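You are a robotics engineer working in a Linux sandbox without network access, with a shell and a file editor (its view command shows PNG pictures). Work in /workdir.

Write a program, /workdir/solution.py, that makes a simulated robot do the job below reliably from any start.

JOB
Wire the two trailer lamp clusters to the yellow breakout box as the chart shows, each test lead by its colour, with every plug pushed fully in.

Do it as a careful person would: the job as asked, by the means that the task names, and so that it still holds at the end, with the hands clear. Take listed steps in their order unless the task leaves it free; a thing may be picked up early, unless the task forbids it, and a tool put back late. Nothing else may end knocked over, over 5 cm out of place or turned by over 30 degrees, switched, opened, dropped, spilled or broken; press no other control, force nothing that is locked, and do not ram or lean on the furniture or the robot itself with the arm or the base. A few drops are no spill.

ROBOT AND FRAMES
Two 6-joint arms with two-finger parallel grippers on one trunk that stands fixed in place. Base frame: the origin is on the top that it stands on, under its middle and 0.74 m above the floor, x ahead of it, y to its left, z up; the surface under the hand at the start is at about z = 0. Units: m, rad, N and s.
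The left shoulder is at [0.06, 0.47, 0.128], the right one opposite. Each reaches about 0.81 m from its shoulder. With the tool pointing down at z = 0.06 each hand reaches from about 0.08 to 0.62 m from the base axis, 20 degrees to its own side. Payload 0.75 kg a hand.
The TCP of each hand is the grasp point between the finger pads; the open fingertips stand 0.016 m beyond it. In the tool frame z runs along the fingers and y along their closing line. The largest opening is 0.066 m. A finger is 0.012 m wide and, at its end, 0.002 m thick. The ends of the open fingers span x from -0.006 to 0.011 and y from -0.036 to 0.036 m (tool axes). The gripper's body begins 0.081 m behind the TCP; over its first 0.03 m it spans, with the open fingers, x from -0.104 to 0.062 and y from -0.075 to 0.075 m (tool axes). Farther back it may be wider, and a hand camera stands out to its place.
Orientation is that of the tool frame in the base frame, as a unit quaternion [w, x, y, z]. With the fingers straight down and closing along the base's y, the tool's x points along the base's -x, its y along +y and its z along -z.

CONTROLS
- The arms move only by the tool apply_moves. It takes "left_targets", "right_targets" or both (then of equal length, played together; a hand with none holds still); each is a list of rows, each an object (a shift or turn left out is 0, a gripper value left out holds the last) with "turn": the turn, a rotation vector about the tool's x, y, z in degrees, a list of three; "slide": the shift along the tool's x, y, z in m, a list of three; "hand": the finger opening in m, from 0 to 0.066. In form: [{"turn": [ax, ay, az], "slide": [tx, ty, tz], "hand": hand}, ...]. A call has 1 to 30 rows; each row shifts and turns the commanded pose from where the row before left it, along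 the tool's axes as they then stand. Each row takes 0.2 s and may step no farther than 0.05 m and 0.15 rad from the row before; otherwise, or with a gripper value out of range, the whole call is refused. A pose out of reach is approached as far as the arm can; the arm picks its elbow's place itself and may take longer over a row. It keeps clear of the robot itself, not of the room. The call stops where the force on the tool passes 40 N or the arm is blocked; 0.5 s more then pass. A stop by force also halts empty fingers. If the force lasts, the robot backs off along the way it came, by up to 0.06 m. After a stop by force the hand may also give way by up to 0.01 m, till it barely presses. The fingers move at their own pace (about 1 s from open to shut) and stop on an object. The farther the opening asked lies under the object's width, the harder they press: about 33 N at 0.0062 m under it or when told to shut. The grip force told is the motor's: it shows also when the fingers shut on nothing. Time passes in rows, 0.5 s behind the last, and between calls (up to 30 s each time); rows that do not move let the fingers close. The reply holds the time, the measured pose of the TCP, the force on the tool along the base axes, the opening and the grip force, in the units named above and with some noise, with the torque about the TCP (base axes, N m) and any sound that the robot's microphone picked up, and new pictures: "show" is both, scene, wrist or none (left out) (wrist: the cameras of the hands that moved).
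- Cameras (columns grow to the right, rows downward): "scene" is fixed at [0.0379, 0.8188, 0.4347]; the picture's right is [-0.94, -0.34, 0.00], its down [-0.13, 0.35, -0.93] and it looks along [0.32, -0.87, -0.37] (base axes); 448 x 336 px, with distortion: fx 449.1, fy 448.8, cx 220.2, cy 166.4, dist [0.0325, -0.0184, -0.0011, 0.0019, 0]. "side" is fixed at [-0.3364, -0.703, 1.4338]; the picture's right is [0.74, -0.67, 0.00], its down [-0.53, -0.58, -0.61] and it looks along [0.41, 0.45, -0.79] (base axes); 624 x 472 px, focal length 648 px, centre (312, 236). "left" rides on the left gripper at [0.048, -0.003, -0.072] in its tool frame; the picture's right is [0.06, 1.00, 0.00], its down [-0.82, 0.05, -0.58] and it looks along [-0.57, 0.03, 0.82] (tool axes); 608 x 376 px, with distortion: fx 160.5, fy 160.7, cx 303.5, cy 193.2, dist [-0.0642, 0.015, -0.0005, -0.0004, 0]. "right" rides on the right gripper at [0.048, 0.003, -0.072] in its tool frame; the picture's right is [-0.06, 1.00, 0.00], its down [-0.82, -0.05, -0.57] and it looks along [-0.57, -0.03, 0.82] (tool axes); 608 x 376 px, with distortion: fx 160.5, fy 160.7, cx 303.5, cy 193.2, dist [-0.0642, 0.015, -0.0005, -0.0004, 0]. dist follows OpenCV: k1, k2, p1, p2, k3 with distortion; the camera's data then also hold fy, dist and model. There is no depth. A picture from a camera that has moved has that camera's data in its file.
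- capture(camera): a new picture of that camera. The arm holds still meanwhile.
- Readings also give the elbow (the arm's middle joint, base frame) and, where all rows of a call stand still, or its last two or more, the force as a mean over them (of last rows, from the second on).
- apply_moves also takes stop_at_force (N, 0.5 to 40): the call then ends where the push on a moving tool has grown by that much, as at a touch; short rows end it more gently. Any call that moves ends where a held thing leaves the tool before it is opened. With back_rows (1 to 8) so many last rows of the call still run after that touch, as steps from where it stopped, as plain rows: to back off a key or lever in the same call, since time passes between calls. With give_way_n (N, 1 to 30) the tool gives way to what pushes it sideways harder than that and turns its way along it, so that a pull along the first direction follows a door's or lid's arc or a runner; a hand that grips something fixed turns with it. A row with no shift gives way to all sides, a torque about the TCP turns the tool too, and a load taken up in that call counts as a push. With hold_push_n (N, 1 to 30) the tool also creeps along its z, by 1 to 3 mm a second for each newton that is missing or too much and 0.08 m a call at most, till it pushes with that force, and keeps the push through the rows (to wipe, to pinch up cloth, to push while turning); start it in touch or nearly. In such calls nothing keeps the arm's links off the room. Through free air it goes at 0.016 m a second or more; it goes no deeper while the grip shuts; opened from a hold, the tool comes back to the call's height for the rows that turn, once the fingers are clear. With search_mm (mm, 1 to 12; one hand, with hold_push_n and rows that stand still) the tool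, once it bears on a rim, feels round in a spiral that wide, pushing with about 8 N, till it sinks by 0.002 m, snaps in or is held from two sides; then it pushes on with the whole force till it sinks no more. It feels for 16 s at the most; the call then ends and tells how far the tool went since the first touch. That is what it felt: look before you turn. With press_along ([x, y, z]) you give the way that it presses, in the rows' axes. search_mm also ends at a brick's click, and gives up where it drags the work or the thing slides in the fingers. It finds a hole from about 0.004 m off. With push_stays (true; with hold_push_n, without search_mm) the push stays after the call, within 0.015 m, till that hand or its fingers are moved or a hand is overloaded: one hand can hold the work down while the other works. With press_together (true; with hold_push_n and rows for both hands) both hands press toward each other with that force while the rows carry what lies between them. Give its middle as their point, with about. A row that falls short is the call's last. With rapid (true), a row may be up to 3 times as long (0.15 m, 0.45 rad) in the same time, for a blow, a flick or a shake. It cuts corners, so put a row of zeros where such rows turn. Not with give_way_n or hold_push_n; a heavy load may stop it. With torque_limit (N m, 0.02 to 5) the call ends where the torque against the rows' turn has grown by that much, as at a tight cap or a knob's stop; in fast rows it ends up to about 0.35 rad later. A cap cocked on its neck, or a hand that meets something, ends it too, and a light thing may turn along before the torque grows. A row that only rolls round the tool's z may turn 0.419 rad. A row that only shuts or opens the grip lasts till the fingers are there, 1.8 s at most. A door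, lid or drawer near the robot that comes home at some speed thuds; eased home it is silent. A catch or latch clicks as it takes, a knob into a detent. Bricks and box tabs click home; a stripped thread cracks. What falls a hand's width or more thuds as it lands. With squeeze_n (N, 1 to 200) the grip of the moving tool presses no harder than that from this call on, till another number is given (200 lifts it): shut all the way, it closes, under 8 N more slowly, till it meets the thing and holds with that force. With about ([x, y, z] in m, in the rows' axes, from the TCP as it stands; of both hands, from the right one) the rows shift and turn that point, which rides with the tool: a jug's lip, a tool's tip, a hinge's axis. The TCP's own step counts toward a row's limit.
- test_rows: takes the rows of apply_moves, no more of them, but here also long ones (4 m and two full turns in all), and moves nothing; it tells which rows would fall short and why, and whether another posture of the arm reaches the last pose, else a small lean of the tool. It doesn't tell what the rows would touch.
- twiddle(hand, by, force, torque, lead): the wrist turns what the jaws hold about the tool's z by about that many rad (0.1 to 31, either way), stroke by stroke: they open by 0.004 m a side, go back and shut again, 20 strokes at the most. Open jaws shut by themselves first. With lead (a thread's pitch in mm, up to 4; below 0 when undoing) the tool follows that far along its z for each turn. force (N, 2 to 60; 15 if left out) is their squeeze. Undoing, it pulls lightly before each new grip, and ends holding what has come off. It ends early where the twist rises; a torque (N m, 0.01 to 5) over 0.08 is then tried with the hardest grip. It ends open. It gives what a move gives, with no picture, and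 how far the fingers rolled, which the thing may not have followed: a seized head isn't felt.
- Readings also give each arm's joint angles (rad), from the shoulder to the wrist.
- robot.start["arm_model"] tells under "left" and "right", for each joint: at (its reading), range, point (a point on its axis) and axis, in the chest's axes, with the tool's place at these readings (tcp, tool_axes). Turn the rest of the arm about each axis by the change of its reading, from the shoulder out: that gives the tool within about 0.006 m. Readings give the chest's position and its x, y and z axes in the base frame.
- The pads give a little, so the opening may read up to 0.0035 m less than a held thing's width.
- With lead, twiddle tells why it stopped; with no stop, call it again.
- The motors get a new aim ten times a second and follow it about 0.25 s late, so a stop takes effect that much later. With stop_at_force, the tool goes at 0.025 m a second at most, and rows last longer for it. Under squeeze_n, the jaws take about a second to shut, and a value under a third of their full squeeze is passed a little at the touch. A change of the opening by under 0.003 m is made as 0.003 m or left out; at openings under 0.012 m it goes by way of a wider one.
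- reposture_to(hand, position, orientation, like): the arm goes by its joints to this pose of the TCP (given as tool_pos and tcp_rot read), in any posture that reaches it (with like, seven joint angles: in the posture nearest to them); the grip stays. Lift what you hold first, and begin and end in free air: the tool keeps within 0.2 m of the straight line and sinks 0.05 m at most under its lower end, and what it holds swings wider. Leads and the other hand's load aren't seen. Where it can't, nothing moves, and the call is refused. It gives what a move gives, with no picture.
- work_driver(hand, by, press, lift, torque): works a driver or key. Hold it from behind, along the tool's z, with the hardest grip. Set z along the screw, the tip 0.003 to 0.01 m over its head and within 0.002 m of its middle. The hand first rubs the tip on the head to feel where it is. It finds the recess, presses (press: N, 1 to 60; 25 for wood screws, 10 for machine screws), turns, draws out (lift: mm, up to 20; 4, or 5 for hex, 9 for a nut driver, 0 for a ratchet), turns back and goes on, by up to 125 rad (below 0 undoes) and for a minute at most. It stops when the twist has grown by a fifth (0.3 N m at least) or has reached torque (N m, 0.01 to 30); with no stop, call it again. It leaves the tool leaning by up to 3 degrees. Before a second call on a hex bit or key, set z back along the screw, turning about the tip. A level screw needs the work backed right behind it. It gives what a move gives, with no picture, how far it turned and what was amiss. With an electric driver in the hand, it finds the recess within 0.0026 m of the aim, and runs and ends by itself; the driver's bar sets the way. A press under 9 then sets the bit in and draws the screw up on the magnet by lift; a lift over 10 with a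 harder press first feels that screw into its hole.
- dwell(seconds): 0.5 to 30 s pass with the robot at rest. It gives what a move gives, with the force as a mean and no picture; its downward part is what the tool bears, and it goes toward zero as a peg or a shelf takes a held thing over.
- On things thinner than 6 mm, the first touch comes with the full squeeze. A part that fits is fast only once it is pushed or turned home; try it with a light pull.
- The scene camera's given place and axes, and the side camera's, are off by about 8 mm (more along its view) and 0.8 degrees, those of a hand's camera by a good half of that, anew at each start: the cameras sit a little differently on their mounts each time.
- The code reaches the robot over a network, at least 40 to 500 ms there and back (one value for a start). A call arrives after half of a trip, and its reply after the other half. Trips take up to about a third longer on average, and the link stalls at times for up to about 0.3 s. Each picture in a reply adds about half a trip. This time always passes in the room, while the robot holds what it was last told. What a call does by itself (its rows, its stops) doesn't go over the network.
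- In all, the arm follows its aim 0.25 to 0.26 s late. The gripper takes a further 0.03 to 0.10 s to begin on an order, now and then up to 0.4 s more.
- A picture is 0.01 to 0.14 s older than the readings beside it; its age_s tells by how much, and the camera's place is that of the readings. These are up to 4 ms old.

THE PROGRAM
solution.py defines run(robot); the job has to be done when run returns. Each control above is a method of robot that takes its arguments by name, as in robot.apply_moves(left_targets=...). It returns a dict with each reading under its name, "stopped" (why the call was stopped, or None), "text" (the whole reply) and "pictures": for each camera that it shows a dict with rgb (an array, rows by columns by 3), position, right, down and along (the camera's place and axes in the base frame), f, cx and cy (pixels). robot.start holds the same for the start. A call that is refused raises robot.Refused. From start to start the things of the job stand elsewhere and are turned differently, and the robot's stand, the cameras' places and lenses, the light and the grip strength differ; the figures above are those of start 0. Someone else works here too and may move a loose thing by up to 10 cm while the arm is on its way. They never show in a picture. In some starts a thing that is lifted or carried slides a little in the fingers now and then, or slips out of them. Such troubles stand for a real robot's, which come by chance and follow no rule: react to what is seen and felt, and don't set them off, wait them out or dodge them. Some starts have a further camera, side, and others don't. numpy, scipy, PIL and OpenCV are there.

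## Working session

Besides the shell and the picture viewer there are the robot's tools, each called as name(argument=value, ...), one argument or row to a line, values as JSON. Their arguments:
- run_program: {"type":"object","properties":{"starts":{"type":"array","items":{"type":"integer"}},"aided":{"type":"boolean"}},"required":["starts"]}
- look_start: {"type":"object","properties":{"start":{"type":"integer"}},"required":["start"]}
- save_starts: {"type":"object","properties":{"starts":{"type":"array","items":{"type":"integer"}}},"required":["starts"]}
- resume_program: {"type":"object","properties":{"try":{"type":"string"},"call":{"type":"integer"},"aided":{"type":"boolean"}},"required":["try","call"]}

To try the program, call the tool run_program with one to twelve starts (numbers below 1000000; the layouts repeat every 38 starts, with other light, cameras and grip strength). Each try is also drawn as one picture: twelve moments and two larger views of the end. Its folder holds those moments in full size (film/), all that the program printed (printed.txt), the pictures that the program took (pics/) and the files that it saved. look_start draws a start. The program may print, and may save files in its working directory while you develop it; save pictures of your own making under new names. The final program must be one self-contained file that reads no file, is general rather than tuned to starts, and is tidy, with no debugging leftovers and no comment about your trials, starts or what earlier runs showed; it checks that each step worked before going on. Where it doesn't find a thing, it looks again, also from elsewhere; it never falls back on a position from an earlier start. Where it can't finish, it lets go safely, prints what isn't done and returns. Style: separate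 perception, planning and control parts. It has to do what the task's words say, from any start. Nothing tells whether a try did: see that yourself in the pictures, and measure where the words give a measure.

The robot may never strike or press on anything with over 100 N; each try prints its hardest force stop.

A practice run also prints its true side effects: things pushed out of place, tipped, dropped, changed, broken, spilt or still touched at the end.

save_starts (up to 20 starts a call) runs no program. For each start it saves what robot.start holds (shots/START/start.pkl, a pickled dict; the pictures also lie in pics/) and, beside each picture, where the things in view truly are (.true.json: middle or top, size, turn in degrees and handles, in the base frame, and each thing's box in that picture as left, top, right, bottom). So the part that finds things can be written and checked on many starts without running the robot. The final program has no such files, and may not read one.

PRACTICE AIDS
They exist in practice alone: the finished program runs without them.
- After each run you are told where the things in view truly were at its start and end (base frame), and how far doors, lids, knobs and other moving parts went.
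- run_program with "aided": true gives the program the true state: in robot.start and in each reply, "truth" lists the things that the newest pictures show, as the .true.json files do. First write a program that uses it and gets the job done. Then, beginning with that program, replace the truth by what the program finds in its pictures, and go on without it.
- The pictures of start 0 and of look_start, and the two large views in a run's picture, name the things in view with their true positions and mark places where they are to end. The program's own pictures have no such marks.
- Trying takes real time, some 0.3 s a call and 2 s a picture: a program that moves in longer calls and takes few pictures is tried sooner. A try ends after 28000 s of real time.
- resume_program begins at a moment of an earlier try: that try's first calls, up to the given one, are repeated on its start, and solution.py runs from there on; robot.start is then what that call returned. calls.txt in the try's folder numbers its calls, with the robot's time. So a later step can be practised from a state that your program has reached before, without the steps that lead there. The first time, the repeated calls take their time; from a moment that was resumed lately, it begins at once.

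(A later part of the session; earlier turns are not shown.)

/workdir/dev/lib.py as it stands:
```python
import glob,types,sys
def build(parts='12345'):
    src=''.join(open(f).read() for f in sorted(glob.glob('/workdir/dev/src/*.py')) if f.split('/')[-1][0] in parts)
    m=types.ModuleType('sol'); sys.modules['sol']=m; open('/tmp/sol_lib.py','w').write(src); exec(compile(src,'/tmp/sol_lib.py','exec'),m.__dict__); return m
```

run_program(
  starts=[1024,1025,1026,1027,1028,1029,1030,1031],
)

```text
start 1024: the program ran to its end; ended at 1488 s after 877 calls; force stops 0; side effects: none; picture: runs/058_start1024/film.png
truly, at the start (base frame, m): yellow test lead middle [0.275, 0.103, 0.003]; yellow plug middle [0.398, 0.109, 0.007], turned -100.0 degrees; yellow plug middle [0.387, 0.06, 0.007], turned -100.0 degrees; blue test lead middle [0.255, -0.113, 0.004]; blue plug middle [0.361, -0.053, 0.007], turned -77.0 degrees; blue plug middle [0.38, -0.116, 0.007], turned -78.0 degrees; black test lead middle [0.192, 0.165, 0.003]; black plug middle [0.309, 0.202, 0.007], turned -84.0 degrees; black plug middle [0.311, 0.148, 0.007], turned -88.0 degrees; brown test lead middle [0.27, 0.22, 0.003]; brown plug middle [0.391, 0.228, 0.007], turned -98.0 degrees; brown plug middle [0.384, 0.178, 0.007], turned -98.0 degrees; red test lead middle [0.294, -0.127, 0.003]; red plug middle [0.405, -0.178, 0.007], turned -126.0 degrees; red plug middle [0.374, -0.217, 0.007], turned -127.0 degrees; green test lead middle [0.263, 0.0, 0.003]
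truly, at the end (base frame, m): yellow test lead middle [0.268, 0.266, 0.025]; yellow plug middle [0.239, 0.12, 0.007], turned 34.0 degrees; yellow plug middle [0.437, 0.301, 0.037], turned -90.0 degrees; blue test lead middle [0.402, 0.161, 0.014]; blue plug middle [0.437, 0.209, 0.036], turned 99.0 degrees; blue plug middle [0.448, 0.094, 0.036], turned -106.0 degrees; black test lead middle [0.278, 0.28, 0.01]; black plug middle [0.437, 0.255, 0.036], turned -90.0 degrees; black plug middle [0.254, 0.157, 0.007], turned -145.0 degrees; brown test lead middle [0.324, -0.105, 0.092]; brown plug middle [0.42, -0.004, 0.036], turned -107.0 degrees; brown plug middle [0.343, -0.146, 0.036], turned -16.0 degrees; red test lead middle [0.29, 0.014, 0.018]; red plug middle [0.439, 0.062, 0.036], turned -106.0 degrees; red plug middle [0.345, -0.1, 0.036], turned -93.0 degrees; green test lead middle [0.289, -0.061, 0.023]
Trying anew: the grip on the blue plug is not clean.
Trying anew: the red plug did not go into its socket.
Trying anew: a cord is caught.
Not done: no yellow plug is seated in L of the box unit.
Not done: no black plug is seated in 58L of the box unit.

start 1025: the program ran to its end; ended at 1219 s after 799 calls; force stops 0; side effects: none; picture: runs/058_start1025/film.png
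truly, at the start (base frame, m): yellow test lead middle [0.264, 0.096, 0.003]; yellow plug middle [0.384, 0.114, 0.007], turned -93.0 degrees; yellow plug middle [0.381, 0.064, 0.007], turned -93.0 degrees; blue test lead middle [0.244, -0.123, 0.003]; blue plug middle [0.352, -0.066, 0.007], turned -74.0 degrees; blue plug middle [0.366, -0.115, 0.007], turned -74.0 degrees; black test lead middle [0.267, 0.28, 0.003]; black plug middle [0.374, 0.338, 0.007], turned -74.0 degrees; black plug middle [0.388, 0.29, 0.007], turned -74.0 degrees; brown test lead middle [0.265, 0.196, 0.003]; brown plug middle [0.382, 0.227, 0.007], turned -87.0 degrees; brown plug middle [0.385, 0.177, 0.007], turned -87.0 degrees; red test lead middle [0.275, -0.221, 0.003]; red plug middle [0.392, -0.187, 0.007], turned -86.0 degrees; red plug middle [0.396, -0.237, 0.007], turned -86.0 degrees; green test lead middle [0.261, 0.01, 0.003]
truly, at the end (base frame, m): yellow test lead middle [0.33, 0.205, 0.018]; yellow plug middle [0.437, 0.301, 0.036], turned -90.0 degrees; yellow plug middle [0.44, 0.106, 0.036], turned -92.0 degrees; blue test lead middle [0.324, 0.143, 0.018]; blue plug middle [0.437, 0.209, 0.036], turned -90.0 degrees; blue plug middle [0.439, 0.072, 0.036], turned -92.0 degrees; black test lead middle [0.324, 0.201, 0.015]; black plug middle [0.436, 0.255, 0.036], turned -90.0 degrees; black plug middle [0.441, 0.14, 0.036], turned -92.0 degrees; brown test lead middle [0.431, -0.089, 0.097]; brown plug middle [0.436, -0.03, 0.036], turned -91.0 degrees; brown plug middle [0.44, -0.147, 0.036], turned 61.0 degrees; red test lead middle [0.329, -0.05, 0.02]; red plug middle [0.439, 0.038, 0.036], turned -92.0 degrees; red plug middle [0.442, -0.101, 0.036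], turned -92.0 degrees; green test lead middle [0.336, -0.093, 0.026]

start 1026: the program ran to its end; ended at 1596 s after 982 calls; force stops 0; side effects: none; picture: runs/058_start1026/film.png
truly, at the start (base frame, m): yellow test lead middle [0.243, 0.127, 0.003]; yellow plug middle [0.369, 0.127, 0.007], turned -98.0 degrees; yellow plug middle [0.351, 0.085, 0.007], turned -97.0 degrees; blue test lead middle [0.259, -0.098, 0.003]; blue plug middle [0.38, -0.084, 0.007], turned -95.0 degrees; blue plug middle [0.375, -0.134, 0.007], turned -95.0 degrees; black test lead middle [0.286, 0.318, 0.003]; black plug middle [0.403, 0.349, 0.007], turned -87.0 degrees; black plug middle [0.406, 0.299, 0.007], turned -87.0 degrees; brown test lead middle [0.214, 0.238, 0.003]; brown plug middle [0.341, 0.246, 0.007], turned -87.0 degrees; brown plug middle [0.319, 0.197, 0.007], turned -94.0 degrees; red test lead middle [0.249, -0.199, 0.003]; red plug middle [0.369, -0.18, 0.007], turned -93.0 degrees; red plug middle [0.366, -0.23, 0.007], turned -93.0 degrees; green test lead middle [0.255, 0.07, 0.003]
truly, at the end (base frame, m): yellow test lead middle [0.426, 0.241, 0.031]; yellow plug middle [0.433, 0.099, 0.036], turned -90.0 degrees; yellow plug middle [0.454, 0.302, 0.036], turned -91.0 degrees; blue test lead middle [0.351, 0.167, 0.027]; blue plug middle [0.433, 0.065, 0.036], turned -90.0 degrees; blue plug middle [0.453, 0.21, 0.036], turned -51.0 degrees; black test lead middle [0.33, 0.205, 0.019]; black plug middle [0.454, 0.256, 0.036], turned -91.0 degrees; black plug middle [0.433, 0.133, 0.036], turned -89.0 degrees; brown test lead middle [0.376, -0.142, 0.027]; brown plug middle [0.434, -0.037, 0.036], turned -89.0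 degrees; brown plug middle [0.454, -0.155, 0.036], turned 88.0 degrees; red test lead middle [0.338, -0.046, 0.03]; red plug middle [0.457, -0.11, 0.036], turned -92.0 degrees; red plug middle [0.434, 0.031, 0.036], turned -89.0 degrees; green test lead middle [0.337, -0.106, 0.014]
Trying anew: the green plug is not held well.

start 1027: the program ran to its end; ended at 1394 s after 873 calls; force stops 0; side effects: none; picture: runs/058_start1027/film.png
truly, at the start (base frame, m): yellow test lead middle [0.231, 0.074, 0.003]; yellow plug middle [0.339, 0.128, 0.007], turned -75.0 degrees; yellow plug middle [0.353, 0.08, 0.007], turned -75.0 degrees; blue test lead middle [0.195, -0.004, 0.003]; blue plug middle [0.316, -0.008, 0.007], turned -102.0 degrees; blue plug middle [0.305, -0.056, 0.007], turned -104.0 degrees; black test lead middle [0.201, 0.308, 0.003]; black plug middle [0.322, 0.303, 0.007], turned -104.0 degrees; black plug middle [0.31, 0.255, 0.007], turned -104.0 degrees; brown test lead middle [0.273, 0.201, 0.003]; brown plug middle [0.39, 0.235, 0.007], turned -86.0 degrees; brown plug middle [0.394, 0.185, 0.007], turned -86.0 degrees; red test lead middle [0.25, -0.18, 0.003]; red plug middle [0.37, -0.198, 0.007], turned -110.0 degrees; red plug middle [0.353, -0.245, 0.007], turned -110.0 degrees; green test lead middle [0.275, -0.009, 0.003]
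truly, at the end (base frame, m): yellow test lead middle [0.329, 0.203, 0.017]; yellow plug middle [0.434, 0.304, 0.036], turned -88.0 degrees; yellow plug middle [0.437, 0.101, 0.036], turned -90.0 degrees; blue test lead middle [0.323, 0.14, 0.017]; blue plug middle [0.437, 0.212, 0.036], turned -88.0 degrees; blue plug middle [0.436, 0.067, 0.036], turned -90.0 degrees; black test lead middle [0.324, 0.193, 0.013]; black plug middle [0.435, 0.258, 0.036], turned -88.0 degrees; black plug middle [0.436, 0.135, 0.036], turned -90.0 degrees; brown test lead middle [0.353, -0.13, 0.018]; brown plug middle [0.44, -0.159, 0.036], turned -93.0 degrees; brown plug middle [0.437, -0.035, 0.036], turned -90.0 degrees; red test lead middle [0.324, -0.046, 0.019]; red plug middle [0.437, 0.033, 0.036], turned -90.0 degrees; red plug middle [0.437, -0.114, 0.036], turned -87.0 degrees; green test lead middle [0.336, -0.103, 0.018]
Trying anew: the brown plug is not held well.

start 1028: the program ran to its end; ended at 1488 s after 902 calls; force stops 0; side effects: none; picture: runs/058_start1028/film.png
truly, at the start (base frame, m): yellow test lead middle [0.221, 0.095, 0.003]; yellow plug middle [0.339, 0.119, 0.007], turned -88.0 degrees; yellow plug middle [0.341, 0.07, 0.007], turned -90.0 degrees; blue test lead middle [0.262, -0.089, 0.003]; blue plug middle [0.38, -0.063, 0.007], turned -89.0 degrees; blue plug middle [0.381, -0.113, 0.007], turned -89.0 degrees; black test lead middle [0.281, 0.248, 0.003]; black plug middle [0.36, 0.34, 0.007], turned -52.0 degrees; black plug middle [0.39, 0.3, 0.007], turned -52.0 degrees; brown test lead middle [0.215, 0.144, 0.003]; brown plug middle [0.31, 0.221, 0.007], turned -61.0 degrees; brown plug middle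 [0.329, 0.181, 0.007], turned -65.0 degrees; red test lead middle [0.217, -0.172, 0.003]; red plug middle [0.337, -0.158, 0.007], turned -95.0 degrees; red plug middle [0.333, -0.208, 0.007], turned -95.0 degrees; green test lead middle [0.253, -0.01, 0.003]
truly, at the end (base frame, m): yellow test lead middle [0.335, 0.204, 0.019]; yellow plug middle [0.429, 0.105, 0.036], turned 90.0 degrees; yellow plug middle [0.452, 0.312, 0.036], turned 92.0 degrees; blue test lead middle [0.35, 0.158, 0.018]; blue plug middle [0.429, 0.072, 0.036], turned -91.0 degrees; blue plug middle [0.455, 0.221, 0.036], turned -71.0 degrees; black test lead middle [0.328, 0.212, 0.021]; black plug middle [0.454, 0.266, 0.036], turned -88.0 degrees; black plug middle [0.43, 0.139, 0.036], turned -90.0 degrees; brown test lead middle [0.319, -0.09, 0.02]; brown plug middle [0.43, -0.03, 0.036], turned -91.0 degrees; brown plug middle [0.436, -0.155, 0.036], turned -90.0 degrees; red test lead middle [0.335, -0.044, 0.021]; red plug middle [0.437, -0.109, 0.036], turned -107.0 degrees; red plug middle [0.429, 0.038, 0.036], turned -90.0 degrees; green test lead middle [0.328, -0.102, 0.014]

start 1029: the program ran to its end; ended at 1224 s after 828 calls; force stops 0; side effects: none; picture: runs/058_start1029/film.png
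truly, at the start (base frame, m): yellow test lead middle [0.269, 0.087, 0.003]; yellow plug middle [0.365, 0.133, 0.007], turned -92.0 degrees; yellow plug middle [0.403, 0.086, 0.007], turned -81.0 degrees; blue test lead middle [0.248, -0.15, 0.003]; blue plug middle [0.345, -0.076, 0.007], turned -65.0 degrees; blue plug middle [0.366, -0.121, 0.007], turned -65.0 degrees; black test lead middle [0.245, 0.293, 0.003]; black plug middle [0.364, 0.315, 0.007], turned -91.0 degrees; black plug middle [0.363, 0.265, 0.007], turned -91.0 degrees; brown test lead middle [0.236, 0.158, 0.003]; brown plug middle [0.336, 0.227, 0.007], turned -68.0 degrees; brown plug middle [0.355, 0.18, 0.007], turned -68.0 degrees; red test lead middle [0.278, -0.244, 0.003]; red plug middle [0.391, -0.199, 0.007], turned -80.0 degrees; red plug middle [0.399, -0.249, 0.007], turned -80.0 degrees; green test lead middle [0.259, 0.049, 0.004]
truly, at the end (base frame, m): yellow test lead middle [0.341, 0.209, 0.018]; yellow plug middle [0.437, 0.1, 0.036], turned 90.0 degrees; yellow plug middle [0.455, 0.309, 0.036], turned -94.0 degrees; blue test lead middle [0.331, 0.151, 0.021]; blue plug middle [0.449, 0.218, 0.036], turned -93.0 degrees; blue plug middle [0.437, 0.066, 0.036], turned -90.0 degrees; black test lead middle [0.346, 0.2, 0.019]; black plug middle [0.437, 0.134, 0.036], turned -100.0 degrees; black plug middle [0.452, 0.264, 0.036], turned -93.0 degrees; brown test lead middle [0.33, -0.104, 0.014]; brown plug middle [0.438, -0.036, 0.036], turned -89.0 degrees; brown plug middle [0.449, -0.159, 0.036], turned -89.0 degrees; red test lead middle [0.335, -0.047, 0.031]; red plug middle [0.448, -0.113, 0.036], turned -39.0 degrees; red plug middle [0.438, 0.032, 0.036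], turned -89.0 degrees; green test lead middle [0.337, -0.11, 0.018]

start 1030: the program ran to its end; ended at 1664 s after 980 calls; force stops 0; side effects: none; picture: runs/058_start1030/film.png
truly, at the start (base frame, m): yellow test lead middle [0.258, 0.074, 0.003]; yellow plug middle [0.377, 0.119, 0.007], turned -76.0 degrees; yellow plug middle [0.373, 0.068, 0.007], turned -83.0 degrees; blue test lead middle [0.227, -0.071, 0.003]; blue plug middle [0.357, -0.073, 0.007], turned -100.0 degrees; blue plug middle [0.33, -0.117, 0.007], turned -97.0 degrees; black test lead middle [0.285, 0.307, 0.003]; black plug middle [0.399, 0.348, 0.007], turned -82.0 degrees; black plug middle [0.406, 0.299, 0.007], turned -82.0 degrees; brown test lead middle [0.281, 0.236, 0.003]; brown plug middle [0.4, 0.258, 0.007], turned -91.0 degrees; brown plug middle [0.399, 0.208, 0.007], turned -91.0 degrees; red test lead middle [0.264, -0.144, 0.003]; red plug middle [0.383, -0.164, 0.007], turned -108.0 degrees; red plug middle [0.366, -0.211, 0.007], turned -113.0 degrees; green test lead middle [0.217, 0.0, 0.003]
truly, at the end (base frame, m): yellow test lead middle [0.359, 0.21, 0.03]; yellow plug middle [0.437, 0.101, 0.036], turned -90.0 degrees; yellow plug middle [0.467, 0.302, 0.036], turned -116.0 degrees; blue test lead middle [0.351, 0.157, 0.022]; blue plug middle [0.437, 0.067, 0.036], turned -90.0 degrees; blue plug middle [0.464, 0.21, 0.036], turned 10.0 degrees; black test lead middle [0.349, 0.208, 0.024]; black plug middle [0.437, 0.135, 0.036], turned 7.0 degrees; black plug middle [0.466, 0.256, 0.036], turned -91.0 degrees; brown test lead middle [0.356, -0.133, 0.026]; brown plug middle [0.437, -0.035, 0.036], turned -90.0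 degrees; brown plug middle [0.436, -0.155, 0.036], turned 90.0 degrees; red test lead middle [0.324, -0.044, 0.015]; red plug middle [0.437, 0.033, 0.036], turned -90.0 degrees; red plug middle [0.436, -0.109, 0.036], turned -90.0 degrees; green test lead middle [0.331, -0.103, 0.014]
Trying anew: stopped in row 1 (left hand): the held thing left the tool; the commanded pose is now the measured one.
Trying anew: the yellow plug is not held well.

start 1031: the program ran to its end; ended at 1182 s after 806 calls; force stops 0; side effects: none; picture: runs/058_start1031/film.png
truly, at the start (base frame, m): yellow test lead middle [0.264, 0.159, 0.003]; yellow plug middle [0.385, 0.17, 0.007], turned -97.0 degrees; yellow plug middle [0.379, 0.12, 0.007], turned -97.0 degrees; blue test lead middle [0.245, -0.047, 0.003]; blue plug middle [0.365, -0.026, 0.007], turned -92.0 degrees; blue plug middle [0.363, -0.076, 0.007], turned -92.0 degrees; black test lead middle [0.276, 0.446, 0.003]; black plug middle [0.395, 0.423, 0.007], turned -113.0 degrees; black plug middle [0.375, 0.377, 0.007], turned -113.0 degrees; brown test lead middle [0.246, 0.322, 0.003]; brown plug middle [0.361, 0.283, 0.007], turned -120.0 degrees; brown plug middle [0.336, 0.24, 0.007], turned -120.0 degrees; red test lead middle [0.231, -0.219, 0.003]; red plug middle [0.328, -0.146, 0.007], turned -65.0 degrees; red plug middle [0.35, -0.191, 0.007], turned -65.0 degrees; green test lead middle [0.279, 0.025, 0.003]
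truly, at the end (base frame, m): yellow test lead middle [0.33, 0.254, 0.017]; yellow plug middle [0.436, 0.358, 0.036], turned -85.0 degrees; yellow plug middle [0.437, 0.151, 0.036], turned -90.0 degrees; blue test lead middle [0.328, 0.193, 0.016]; blue plug middle [0.444, 0.266, 0.036], turned -85.0 degrees; blue plug middle [0.437, 0.117, 0.036], turned -90.0 degrees; black test lead middle [0.334, 0.247, 0.026]; black plug middle [0.437, 0.185, 0.036], turned -91.0 degrees; black plug middle [0.44, 0.312, 0.036], turned -84.0 degrees; brown test lead middle [0.319, -0.049, 0.018]; brown plug middle [0.436, 0.015, 0.036], turned -90.0 degrees; brown plug middle [0.43, -0.105, 0.036], turned -91.0 degrees; red test lead middle [0.331, 0.014, 0.024]; red plug middle [0.431, -0.059, 0.036], turned -89.0 degrees; red plug middle [0.437, 0.083, 0.036], turned -90.0 degrees; green test lead middle [0.327, -0.045, 0.021]
Trying anew: the grip on the brown plug is not clean.
```

View /workdir/runs/058_start1024/film.png

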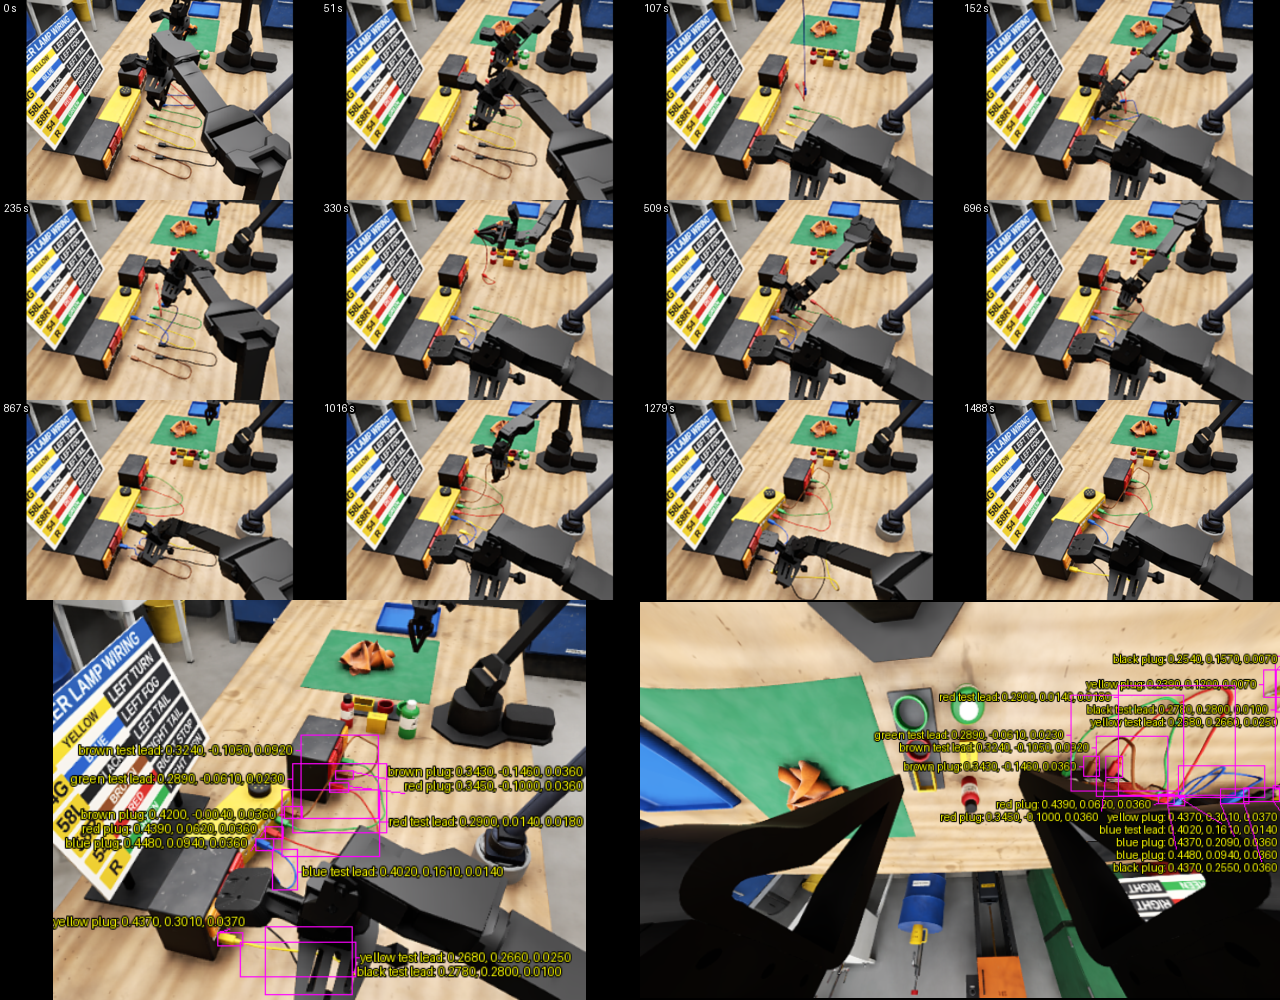

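```bash
cd /workdir/runs/058_start1024; ls; ls film; ls pics | wc -l; head -5 calls.txt; tail -40 calls.txt | cut -c1-200; cat printed.txt; cat /workdir/dev/ends.py /workdir/dev/pv.py; cat /workdir/dev/hooks.py
```

```text
calls.txt
film
film.png
pics
printed.txt
solution.py
00_0s.png
01_51s.png
02_107s.png
03_152s.png
04_235s.png
05_330s.png
06_509s.png
07_696s.png
08_867s.png
09_1016s.png
10_1279s.png
11_1488s.png
342
1 1.4 s reposture_to
2 3.0 s reposture_to
3 4.4 s apply_moves
4 5.2 s apply_moves
5 6.8 s apply_moves
838 1278.7 s apply_moves
839 1279.7 s apply_moves
840 1280.5 s apply_moves
841 1281.3 s apply_moves
842 1282.3 s apply_moves
843 1283.1 s apply_moves
844 1283.9 s apply_moves
845 1284.7 s apply_moves
846 1285.5 s apply_moves
847 1286.4 s apply_moves
848 1288.0 s apply_moves
849 1289.7 s apply_moves
850 1291.3 s apply_moves
851 1292.9 s apply_moves
852 1294.6 s apply_moves
853 1296.2 s apply_moves
854 1297.9 s apply_moves
855 1299.5 s apply_moves
856 1301.3 s apply_moves
857 1302.9 s apply_moves
858 1304.6 s apply_moves
859 1306.2 s apply_moves
860 1307.0 s apply_moves
861 1308.5 s apply_moves
862 1309.3 s apply_moves
863 1310.1 s apply_moves
864 1311.1 s apply_moves
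865 1311.9 s apply_moves
866 1312.8 s apply_moves
867 1315.6 s apply_moves
868 1317.9 s apply_moves
869 1349.8 s apply_moves
870 1352.1 s apply_moves
871 1384.0 s apply_moves
872 1386.6 s apply_moves
873 1418.5 s apply_moves
874 1420.8 s apply_moves
875 1452.7 s apply_moves
876 1455.4 s apply_moves
877 1487.9 s apply_moves
Trying anew: the grip on the blue plug is not clean.
Trying anew: the red plug did not go into its socket.
Trying anew: a cord is caught.
Not done: no yellow plug is seated in L of the box unit.
Not done: no black plug is seated in 58L of the box unit.
import sys
from common import *
o=[]
for d in sorted(glob.glob(f'/workdir/runs/{sys.argv[1]}_*')):
    f=sorted(glob.glob(d+'/pics/*_left.png')+glob.glob(d+'/pics/*_right.png'),key=lambda p:(int(os.path.basename(p).split('_')[0]),p))[-4:]
    for p in (f[0],f[2],f[1],f[3]):
        im=cv2.imread(p)[::-1,::-1,::-1][170:330,129:479].copy(); cv2.putText(im,d.split('start')[-1],(5,18),0,0.6,(255,0,255),2); o.append(im)
save('a',grid(o,4))
import sys
from common import *
run=sys.argv[1]; cols=int(sys.argv[2]); o=[]
for n in sys.argv[3:]:
    im=cv2.imread(f'/workdir/runs/{run}/pics/{n[:-1]}_{"left" if n[-1]=="l" else "right"}.png')[::-1,::-1,::-1].copy()
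    cv2.putText(im,n,(5,18),0,0.6,(255,0,255),2); o.append(im)
save('a',grid(o,cols))


# ---- dev hooks
import pickle as _pk, time as _time
_LOG=[]; _NOTES=[]; _N=[0]; _JOB=[None]; _T=[0]
def _fmt(w):
    if isinstance(w,(float,np.floating)): return '%.3g'%w
    if isinstance(w,(np.ndarray,list,tuple)): return '('+','.join(_fmt(x) for x in w)+')'
    return str(w)
def note(*words):
    _NOTES.append((_N[0],_T[0],[str(w) if isinstance(w,Exception) else w for w in words])); open('notes.txt','a').write('%d t%.0f '%(_N[0],_T[0])+' '.join(_fmt(w) for w in words)+'\n')
    if words[0] in('landed',) and _SHOTS: _JOB[0].rig.robot.capture(camera='scene')
_SHOTS=True
class _Spy:
    def __init__(s,r): s._r=r; s.start=r.start; s.Refused=r.Refused; _LOG.append(dict(name='start',reply=r.start))
    def __getattr__(s,name):
        def call(**kw):
            r=getattr(s._r,name)(**kw); _N[0]+=1; _T[0]=r.get('time_s',_T[0])
            e=dict(name=name,n=_N[0],kw={k:v for k,v in kw.items() if not k.endswith('targets')},reply={k:v for k,v in r.items() if k!='pictures'})
            e['pics']={c:cv2.imencode('.png',p['rgb'])[1] for c,p in r.get('pictures',{}).items()}
            j=_JOB[0]
            if j: e['cmd']={a.name:a.command.copy() for a in j.arms}; e['units']={n:u.frame for n,u in j.scene.units.items()}; e['seated']=set(j.scene.seated); e['cal']={a.name:(a.mount,a.model.errors) for a in j.arms}
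            _LOG.append(e)
            if r.get('heard') and 'snap' not in str(r['heard']): note('HEARD',r['heard'])
            if r.get('stopped'): note('STOPPED',r['stopped'])
            return r
        return call
_init=Job.__init__
def _init2(s,robot): _init(s,robot); _JOB[0]=s
Job.__init__=_init2
_run=run
def run(robot):
    t=_time.process_time()
    try: _run(_Spy(robot))
    finally:
        _pk.dump((_LOG,_NOTES),open('log2.pkl','wb'))
        c=lambda k:sum(n[2][0]==k for n in _NOTES)
        print('seated',len(_JOB[0].scene.seated),'steps',c('STEP'),'pushes',c('push'),'mishaps',c('MISHAP'),'calls',_N[0],'t',_T[0],'cpu %.0f'%(_time.process_time()-t))
def restore(robot,name,n):
    L,N=_pk.load(open(f'/workdir/runs/{name}/log2.pkl','rb')); e=[x for x in L if x.get('n')==n][0]; now=robot.start; robot.start=L[0].get('first',L[0]['reply'])
    if not robot.start['pictures']: robot.start=_pk.load(open('/workdir/runs/015_start2/log2.pkl','rb'))[0][0]['reply']
    job=Job(robot); _N[0]=n; _LOG[0]['first']=robot.start
    for a in job.arms: a.update(now); a.mount,a.model.errors=e['cal'][a.name]; a.command=e['cmd'][a.name]
    for k,u in job.scene.units.items(): u.frame=e['units'][k]
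    job.scene.seated=set(e['seated']); return job
def truth(*names): return [(t['name'][:3],np.round(np.array(t['centre'])*1e3).tolist(),t['yaw'],t['tilt']) for t in _LOG[-1]['reply'].get('truth',[]) if t['name'].split()[0] in names and t['name'].endswith('plug') and t['centre'][2]>0.02]
def restart(robot,start,seated,frames):
    now=robot.start; robot.start=_pk.load(open(f'/workdir/shots/{start}/start.pkl','rb')); job=Job(robot); _LOG[0]['first']=robot.start
    for a in job.arms: a.update(now); a.command=a.reading
    job.scene.seated=set(seated); look=job.lookout; look.recover(); look.calibrate_cameras(); units=job.scene.units
    for u,f in zip(units.values(),frames): u.frame=flat(f[0],f[1],f[2]*DEG)
    x,y=frames[1][:2]; first=[]
    views=look.look_from([pose(tilted(45*DEG),[x-0.14,y+0.11*a.side,0.15]) for a in job.arms])
    for v in views: first+=sight_marks(v,units['box'],search_face(v,units['box'],rolls=(-6,-3,0,3,6),rise=40)[1],8,seated,least=0.6)
    calibrate(first)
    for more,reach in ((look.close_views,12),(look.slant_views,12),(list,4)):
        views+=more(); s=[s for v,u in product(views,units.values()) for s in sight_marks(v,u,inverse(v.camera)@u.frame,reach,seated)]; calibrate(s)
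    note('calibrated',len(s),[(*u.frame[:2,3],heading(u.frame)/DEG) for u in units.values()])
    return job
def wired(*colours): return {s for c in colours for s in CHART[c]}
```

```bash
cd /workdir/runs/058_start1024; awk '$2>900 && $2<1140' calls.txt | awk '{printf "%s:%s%s ", $1,$2,($4=="apply_moves"?"":"("$4")")}'; echo; ls pics | grep png | sort -n | awk -F_ '$1>560 && $1<790' | tr '\n' ' '; ls pics | head
```

```text
612:910.1(dwell) 613:914.6 614:919.0 615:920.0 616:921.0 617:921.8 618:922.6 619:923.4 620:924.2 621:925.2 622:926.3 623:927.5 624:929.0 625:930.4 626:931.7 627:932.8 628:933.6 629:934.4 630:935.4 631:936.2 632:937.0 633:937.9 634:938.7 635:939.5 636:940.3 637:941.1 638:942.8 639:944.4 640:946.1 641:947.7 642:949.3 643:951.0 644:952.6 645:954.3 646:956.0 647:957.6 648:959.3 649:960.9 650:962.6 651:964.2 652:965.9 653:967.6 654:969.2 655:970.8 656:972.7 657:974.4 658:976.1 659:977.8 660:979.4 661:980.4 662:981.4 663:982.2 664:983.1 665:983.9 666:984.7 667:985.5 668:988.4 669:991.9 670:998.4 671:1000.1 672:1001.7 673:1002.7 674:1003.5 675:1004.4 676:1005.6 677:1006.4 678:1007.2 679:1008.0 680:1009.0 681:1009.9 682:1010.7 683:1011.5 684:1012.6 685:1013.6 686:1014.6 687:1015.6 688:1016.8 689:1018.4 690:1019.8 691:1021.0 692:1022.0 693:1022.8 694:1023.6 695:1024.6 696:1025.4 697:1026.2 698:1027.0 699:1027.8 700:1028.7 701:1029.5 702:1031.2 703:1032.8 704:1034.5 705:1036.1 706:1037.8 707:1039.4 708:1041.1 709:1042.9 710:1044.6 711:1046.3 712:1048.0 713:1049.6 714:1051.2 715:1052.9 716:1053.7 717:1054.7 718:1055.5 719:1056.4 720:1058.8 721:1060.8 722:1065.2 723:1070.2 724:1077.7 725:1079.3 726:1080.9 727:1082.2 728:1083.0 729:1083.8 730:1085.8 731:1086.7 732:1087.5 733:1088.3 734:1089.3 735:1090.5 736:1092.1 737:1093.7 738:1094.8 739:1095.8 740:1096.8 741:1097.6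 742:1098.4 743:1099.2 744:1100.0 745:1100.9 746:1101.7 747:1102.5 748:1103.3 749:1104.2 750:1108.6 751:1121.2(dwell) 752:1125.7 753:1130.1 754:1131.2 755:1132.0 756:1132.9 757:1133.8 758:1134.6 759:1135.5 760:1136.5 761:1137.5 762:1138.5 763:1139.3 
582_left.png 582_right.png 583_left.png 583_right.png 584_left.png 584_right.png 599_left.png 601_left.png 605_left.png 634_left.png 634_right.png 635_left.png 635_right.png 636_left.png 636_right.png 676_left.png 678_left.png 682_left.png 722_left.png 722_right.png 723_left.png 723_right.png 724_left.png 724_right.png 743_right.png 745_right.png 749_right.png 775_left.png 775_right.png 776_left.png 776_right.png 777_left.png 777_right.png 778_left.png 778_right.png 780_left.png 780_right.png 000_left.json
000_left.png
000_right.json
000_right.png
000_scene.json
000_scene.png
000_side.json
000_side.png
004_left.json
004_left.png
```

```bash
cd /workdir/runs/058_start1024; cat pics/722_right.json | head -c 900; echo; ls pics | grep png | sort -n | awk -F_ '$1>770' | tr '\n' ' '
```

```text
{"position": [0.2622, -0.0696, 0.232], "right": [0.0215, 0.9982, -0.0565], "down": [0.4368, 0.0414, 0.8986], "along": [0.8993, -0.0441, -0.4351], "f": 160.5, "cx": 303.5, "cy": 193.2, "fy": 160.7, "dist": [-0.0642, 0.015, -0.0005, -0.0004, 0], "model": "radial", "age_s": 0.043}
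775_left.png 775_right.png 776_left.png 776_right.png 777_left.png 777_right.png 778_left.png 778_right.png 780_left.png 780_right.png 820_left.png 822_left.png 826_left.png 851_left.png 851_right.png 852_left.png 852_right.png 853_left.png 853_right.png 893_left.png 895_left.png 900_left.png 926_left.png 926_right.png 927_left.png 927_right.png 928_left.png 928_right.png 930_left.png 930_right.png 931_left.png 931_right.png 932_left.png 932_right.png 933_left.png 933_right.png 934_left.png 934_right.png 935_left.png 935_right.png 937_left.png 937_right.png 
```

```bash
cd /workdir/dev; python pv.py 058_start1024 3 722r 723r 724r 743r 745r 749r 775r 776r 777r 775l 776l 777l
```

```text
(no output)
```

View /workdir/view/a.png

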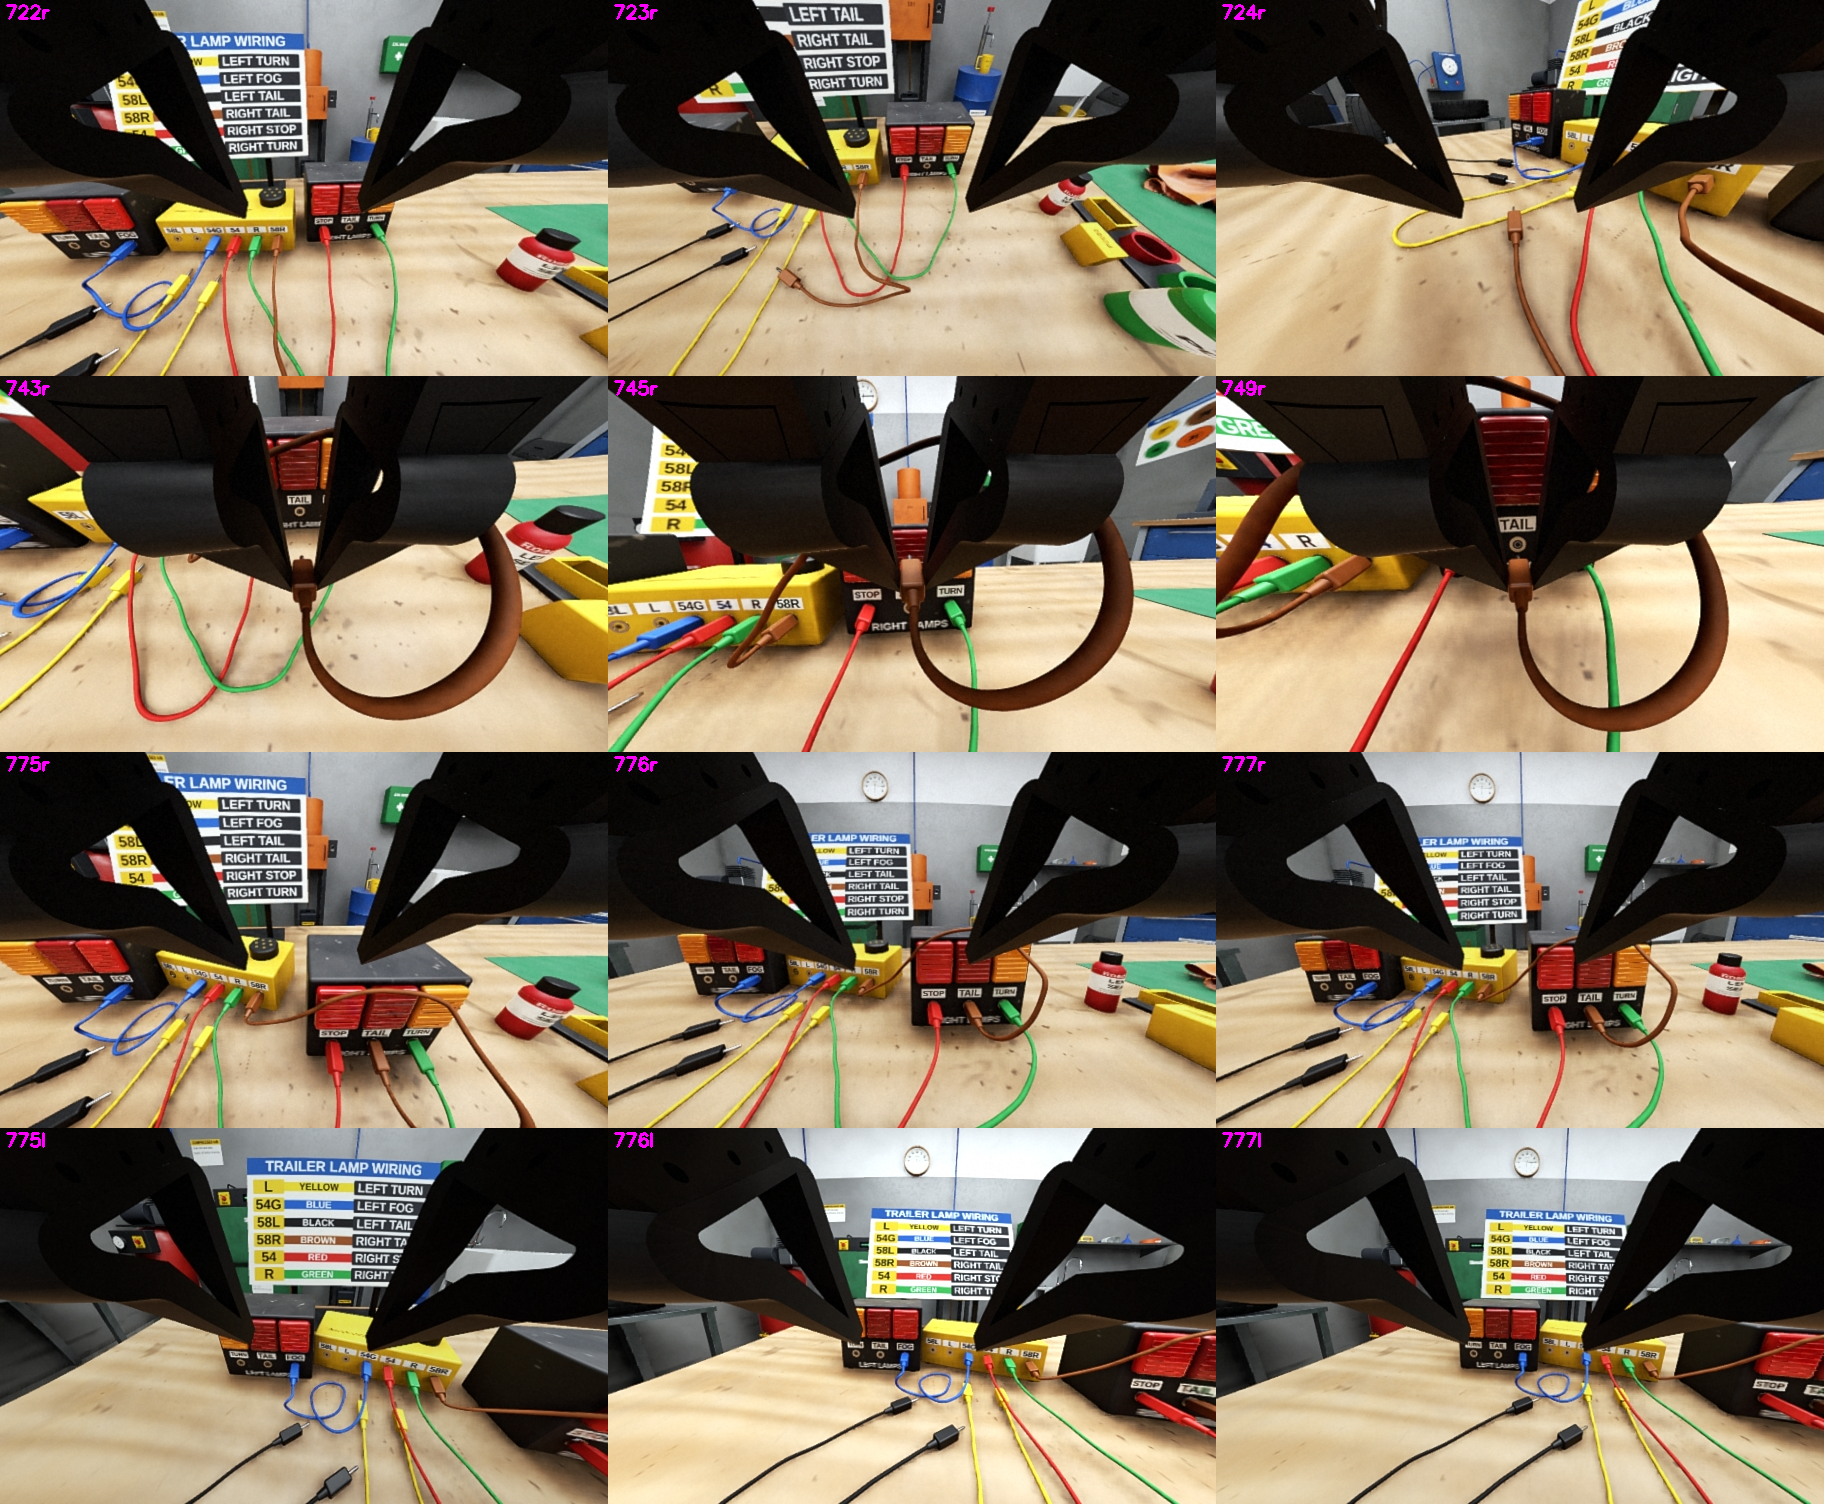

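```bash
cd /workdir/dev; python ends.py 058; nproc; ls /workdir/shots | tr '\n' ' '; cat an.py common.py | head -80; cat x_lift.py
```

```text
2
0 1 10 1003 1017 1018 1020 11 12 13 14 15 16 17 18 19 2 20 21 22 23 24 25 26 27 28 29 3 30 31 32 33 34 35 36 37 4 5 6 7 8 9 from common import *
import lib,types,sys
S=lib.build('1234567'); from sol import *
np.set_printoptions(precision=1,suppress=True,linewidth=200)
class Run:
    def __init__(s,name):
        s.L,s.N=pickle.load(open(f'/workdir/runs/{name}/log2.pkl','rb')); s.st=s.L[0].get('first',s.L[0]['reply']); s.A={h:Arm(s.st,h) for h in('left','right')}
    def arm(s,n,h):
        a=s.A[h]; e=s.L[n]; a.update(e['reply']); a.mount,a.model.errors=e['cal'][h]; a.command=e['cmd'][h]; return a
    def view(s,n,h): return View(s.arm(n,h),cv2.imdecode(s.L[n]['pics'][h],1))
    def rgb(s,n,h): return cv2.imdecode(s.L[n]['pics'][h],1)[::-1,::-1].copy()
    def scene(s,n):
        sc=Scene([a.model.shoulder for a in s.A.values()]); sc.seated=s.L[n]['seated']
        for k,u in sc.units.items(): u.frame=s.L[n]['units'][k]
        return sc
    def truth(s,n,name): return [t for t in s.L[n]['reply'].get('truth',[]) if t['name']==name]
    def step(s,n): return [x[2] for x in s.N if x[0]<=n and x[2][0]=='STEP'][-1]
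    def notes(s,k): return [x for x in s.N if x[2][0]==k]
def rv(A,B): return Rotation.from_matrix(A[:3,:3]@B[:3,:3].T).as_rotvec()/DEG
def tag(im,t): cv2.putText(im,str(t),(5,18),0,0.6,(255,0,255),2); return im
def show(R,items,cols=2,box=None,z=1):
    o=[]
    for n,h in items:
        im=R.rgb(n,h)
        if box: im=im[box[1]:box[3],box[0]:box[2]]
        o.append(tag(cv2.resize(im,None,fx=z,fy=z,interpolation=cv2.INTER_CUBIC),f'{n}{h[0]}'))
    save('a',grid(o,cols))
import pickle, json, numpy as np, cv2, glob, os
def start(i): return pickle.load(open(f'/workdir/shots/{i}/start.pkl','rb'))
def truth(i):
    out={}
    L=[]
    for f in glob.glob(f'/workdir/shots/{i}/pics/*.true.json'):
        for t in json.load(open(f))['things']:
            k=(t['name'],tuple(t['centre']) if 'centre' in t else None)
            if k not in out: out[k]=t
    return list(out.values())
def save(name,rgb,s=1,interp=cv2.INTER_CUBIC):
    if s!=1: rgb=cv2.resize(rgb,None,fx=s,fy=s,interpolation=interp)
    cv2.imwrite(f'/workdir/view/{name}.png',rgb[...,::-1] if rgb.ndim==3 else rgb)
def grid(ims,cols):
    h=max(i.shape[0] for i in ims); w=max(i.shape[1] for i in ims)
    rows=(len(ims)+cols-1)//cols
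    o=np.zeros((rows*h,cols*w,3),np.uint8)
    for k,i in enumerate(ims):
        if i.ndim==2: i=np.dstack([i]*3)
        o[k//cols*h:k//cols*h+i.shape[0],k%cols*w:k%cols*w+i.shape[1]]=i
    return o
def load(run):
    d=glob.glob(f'/workdir/runs/{run:03d}_*')[0]
    return pickle.load(open(d+'/log.pkl','rb'))
def crop(L,i,c,x0,y0,w,h,s):
    im=L[i][2]['pictures'][c]['rgb']
    if c in('left','right'): im=im[::-1,::-1]
    im=cv2.resize(im[y0:y0+h,x0:x0+w],None,fx=s,fy=s,interpolation=cv2.INTER_CUBIC); cv2.putText(im,f'{i}{c}',(5,20),0,0.7,(255,0,255),2); return im
MOST_STEPS=4
def _run(robot):
    name,n=('054_start1017',447) if robot.start['time_s']<1000 else ('054_start1020',587)
    job=restore(robot,name,n); job.wire()
```

View /workdir/view/a.png

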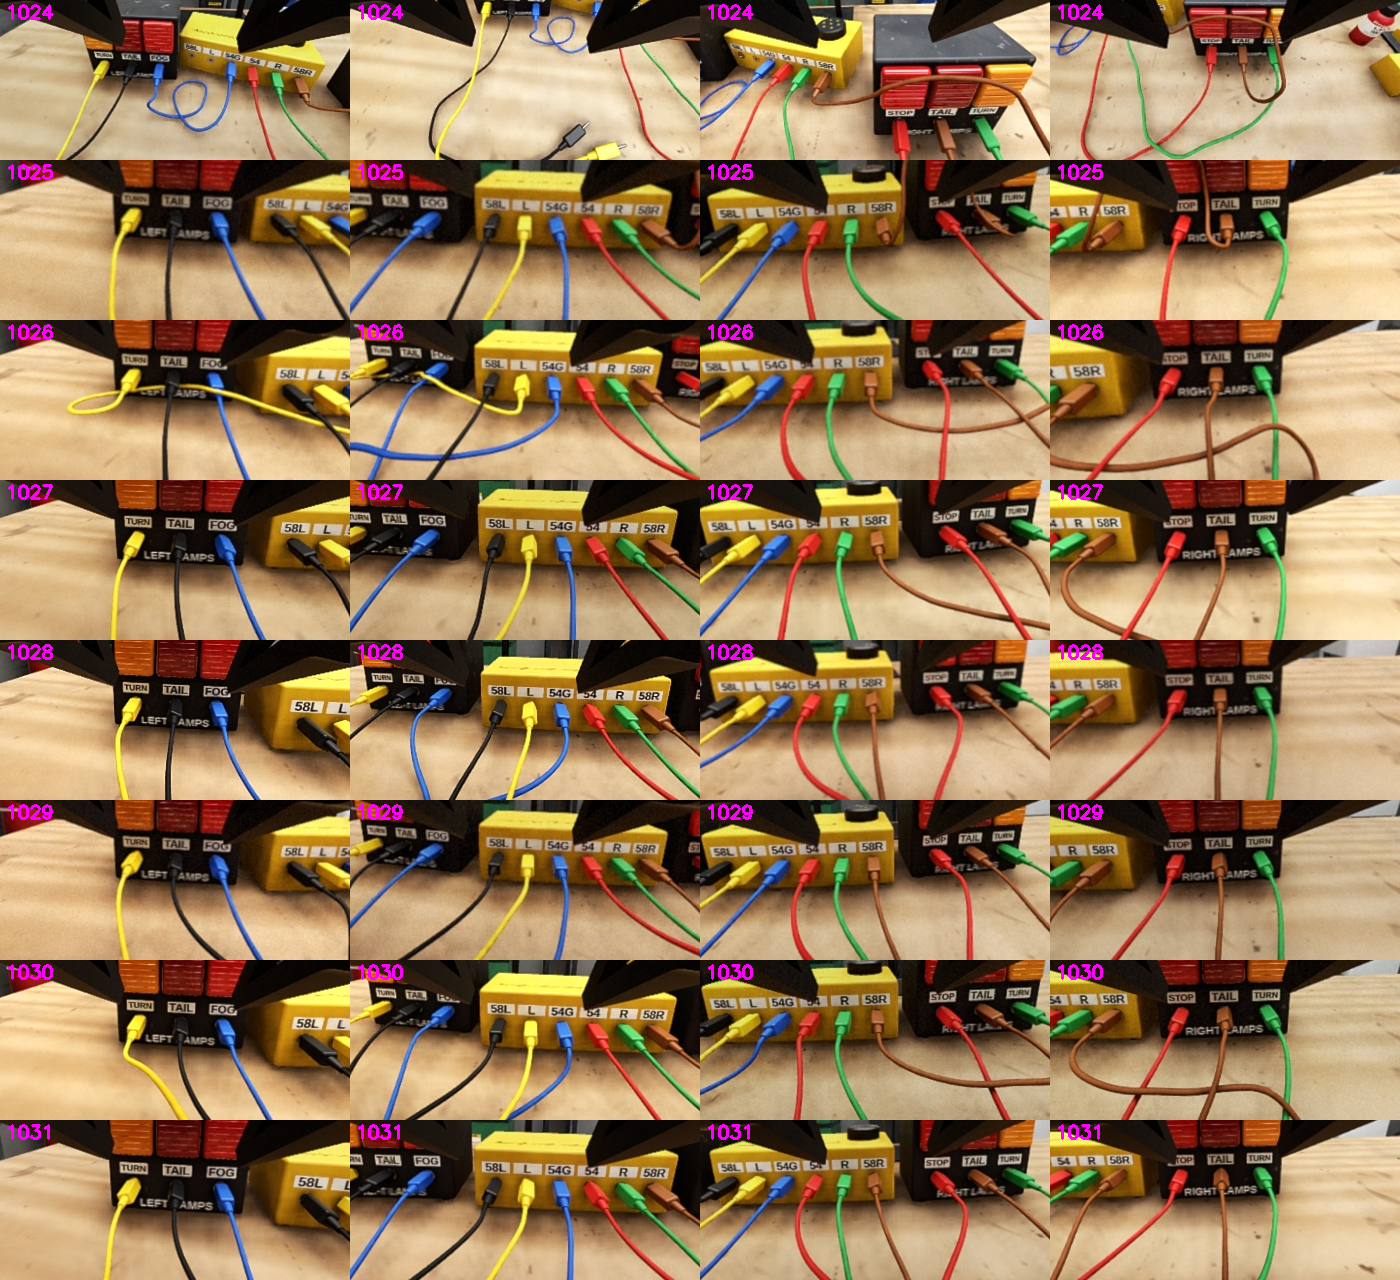

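save_starts(
  starts=[1024],
)

```text
shots/1024: start.pkl, pics/000_scene.true.json, pics/000_right.true.json, pics/000_left.true.json, pics/000_side.true.json
```

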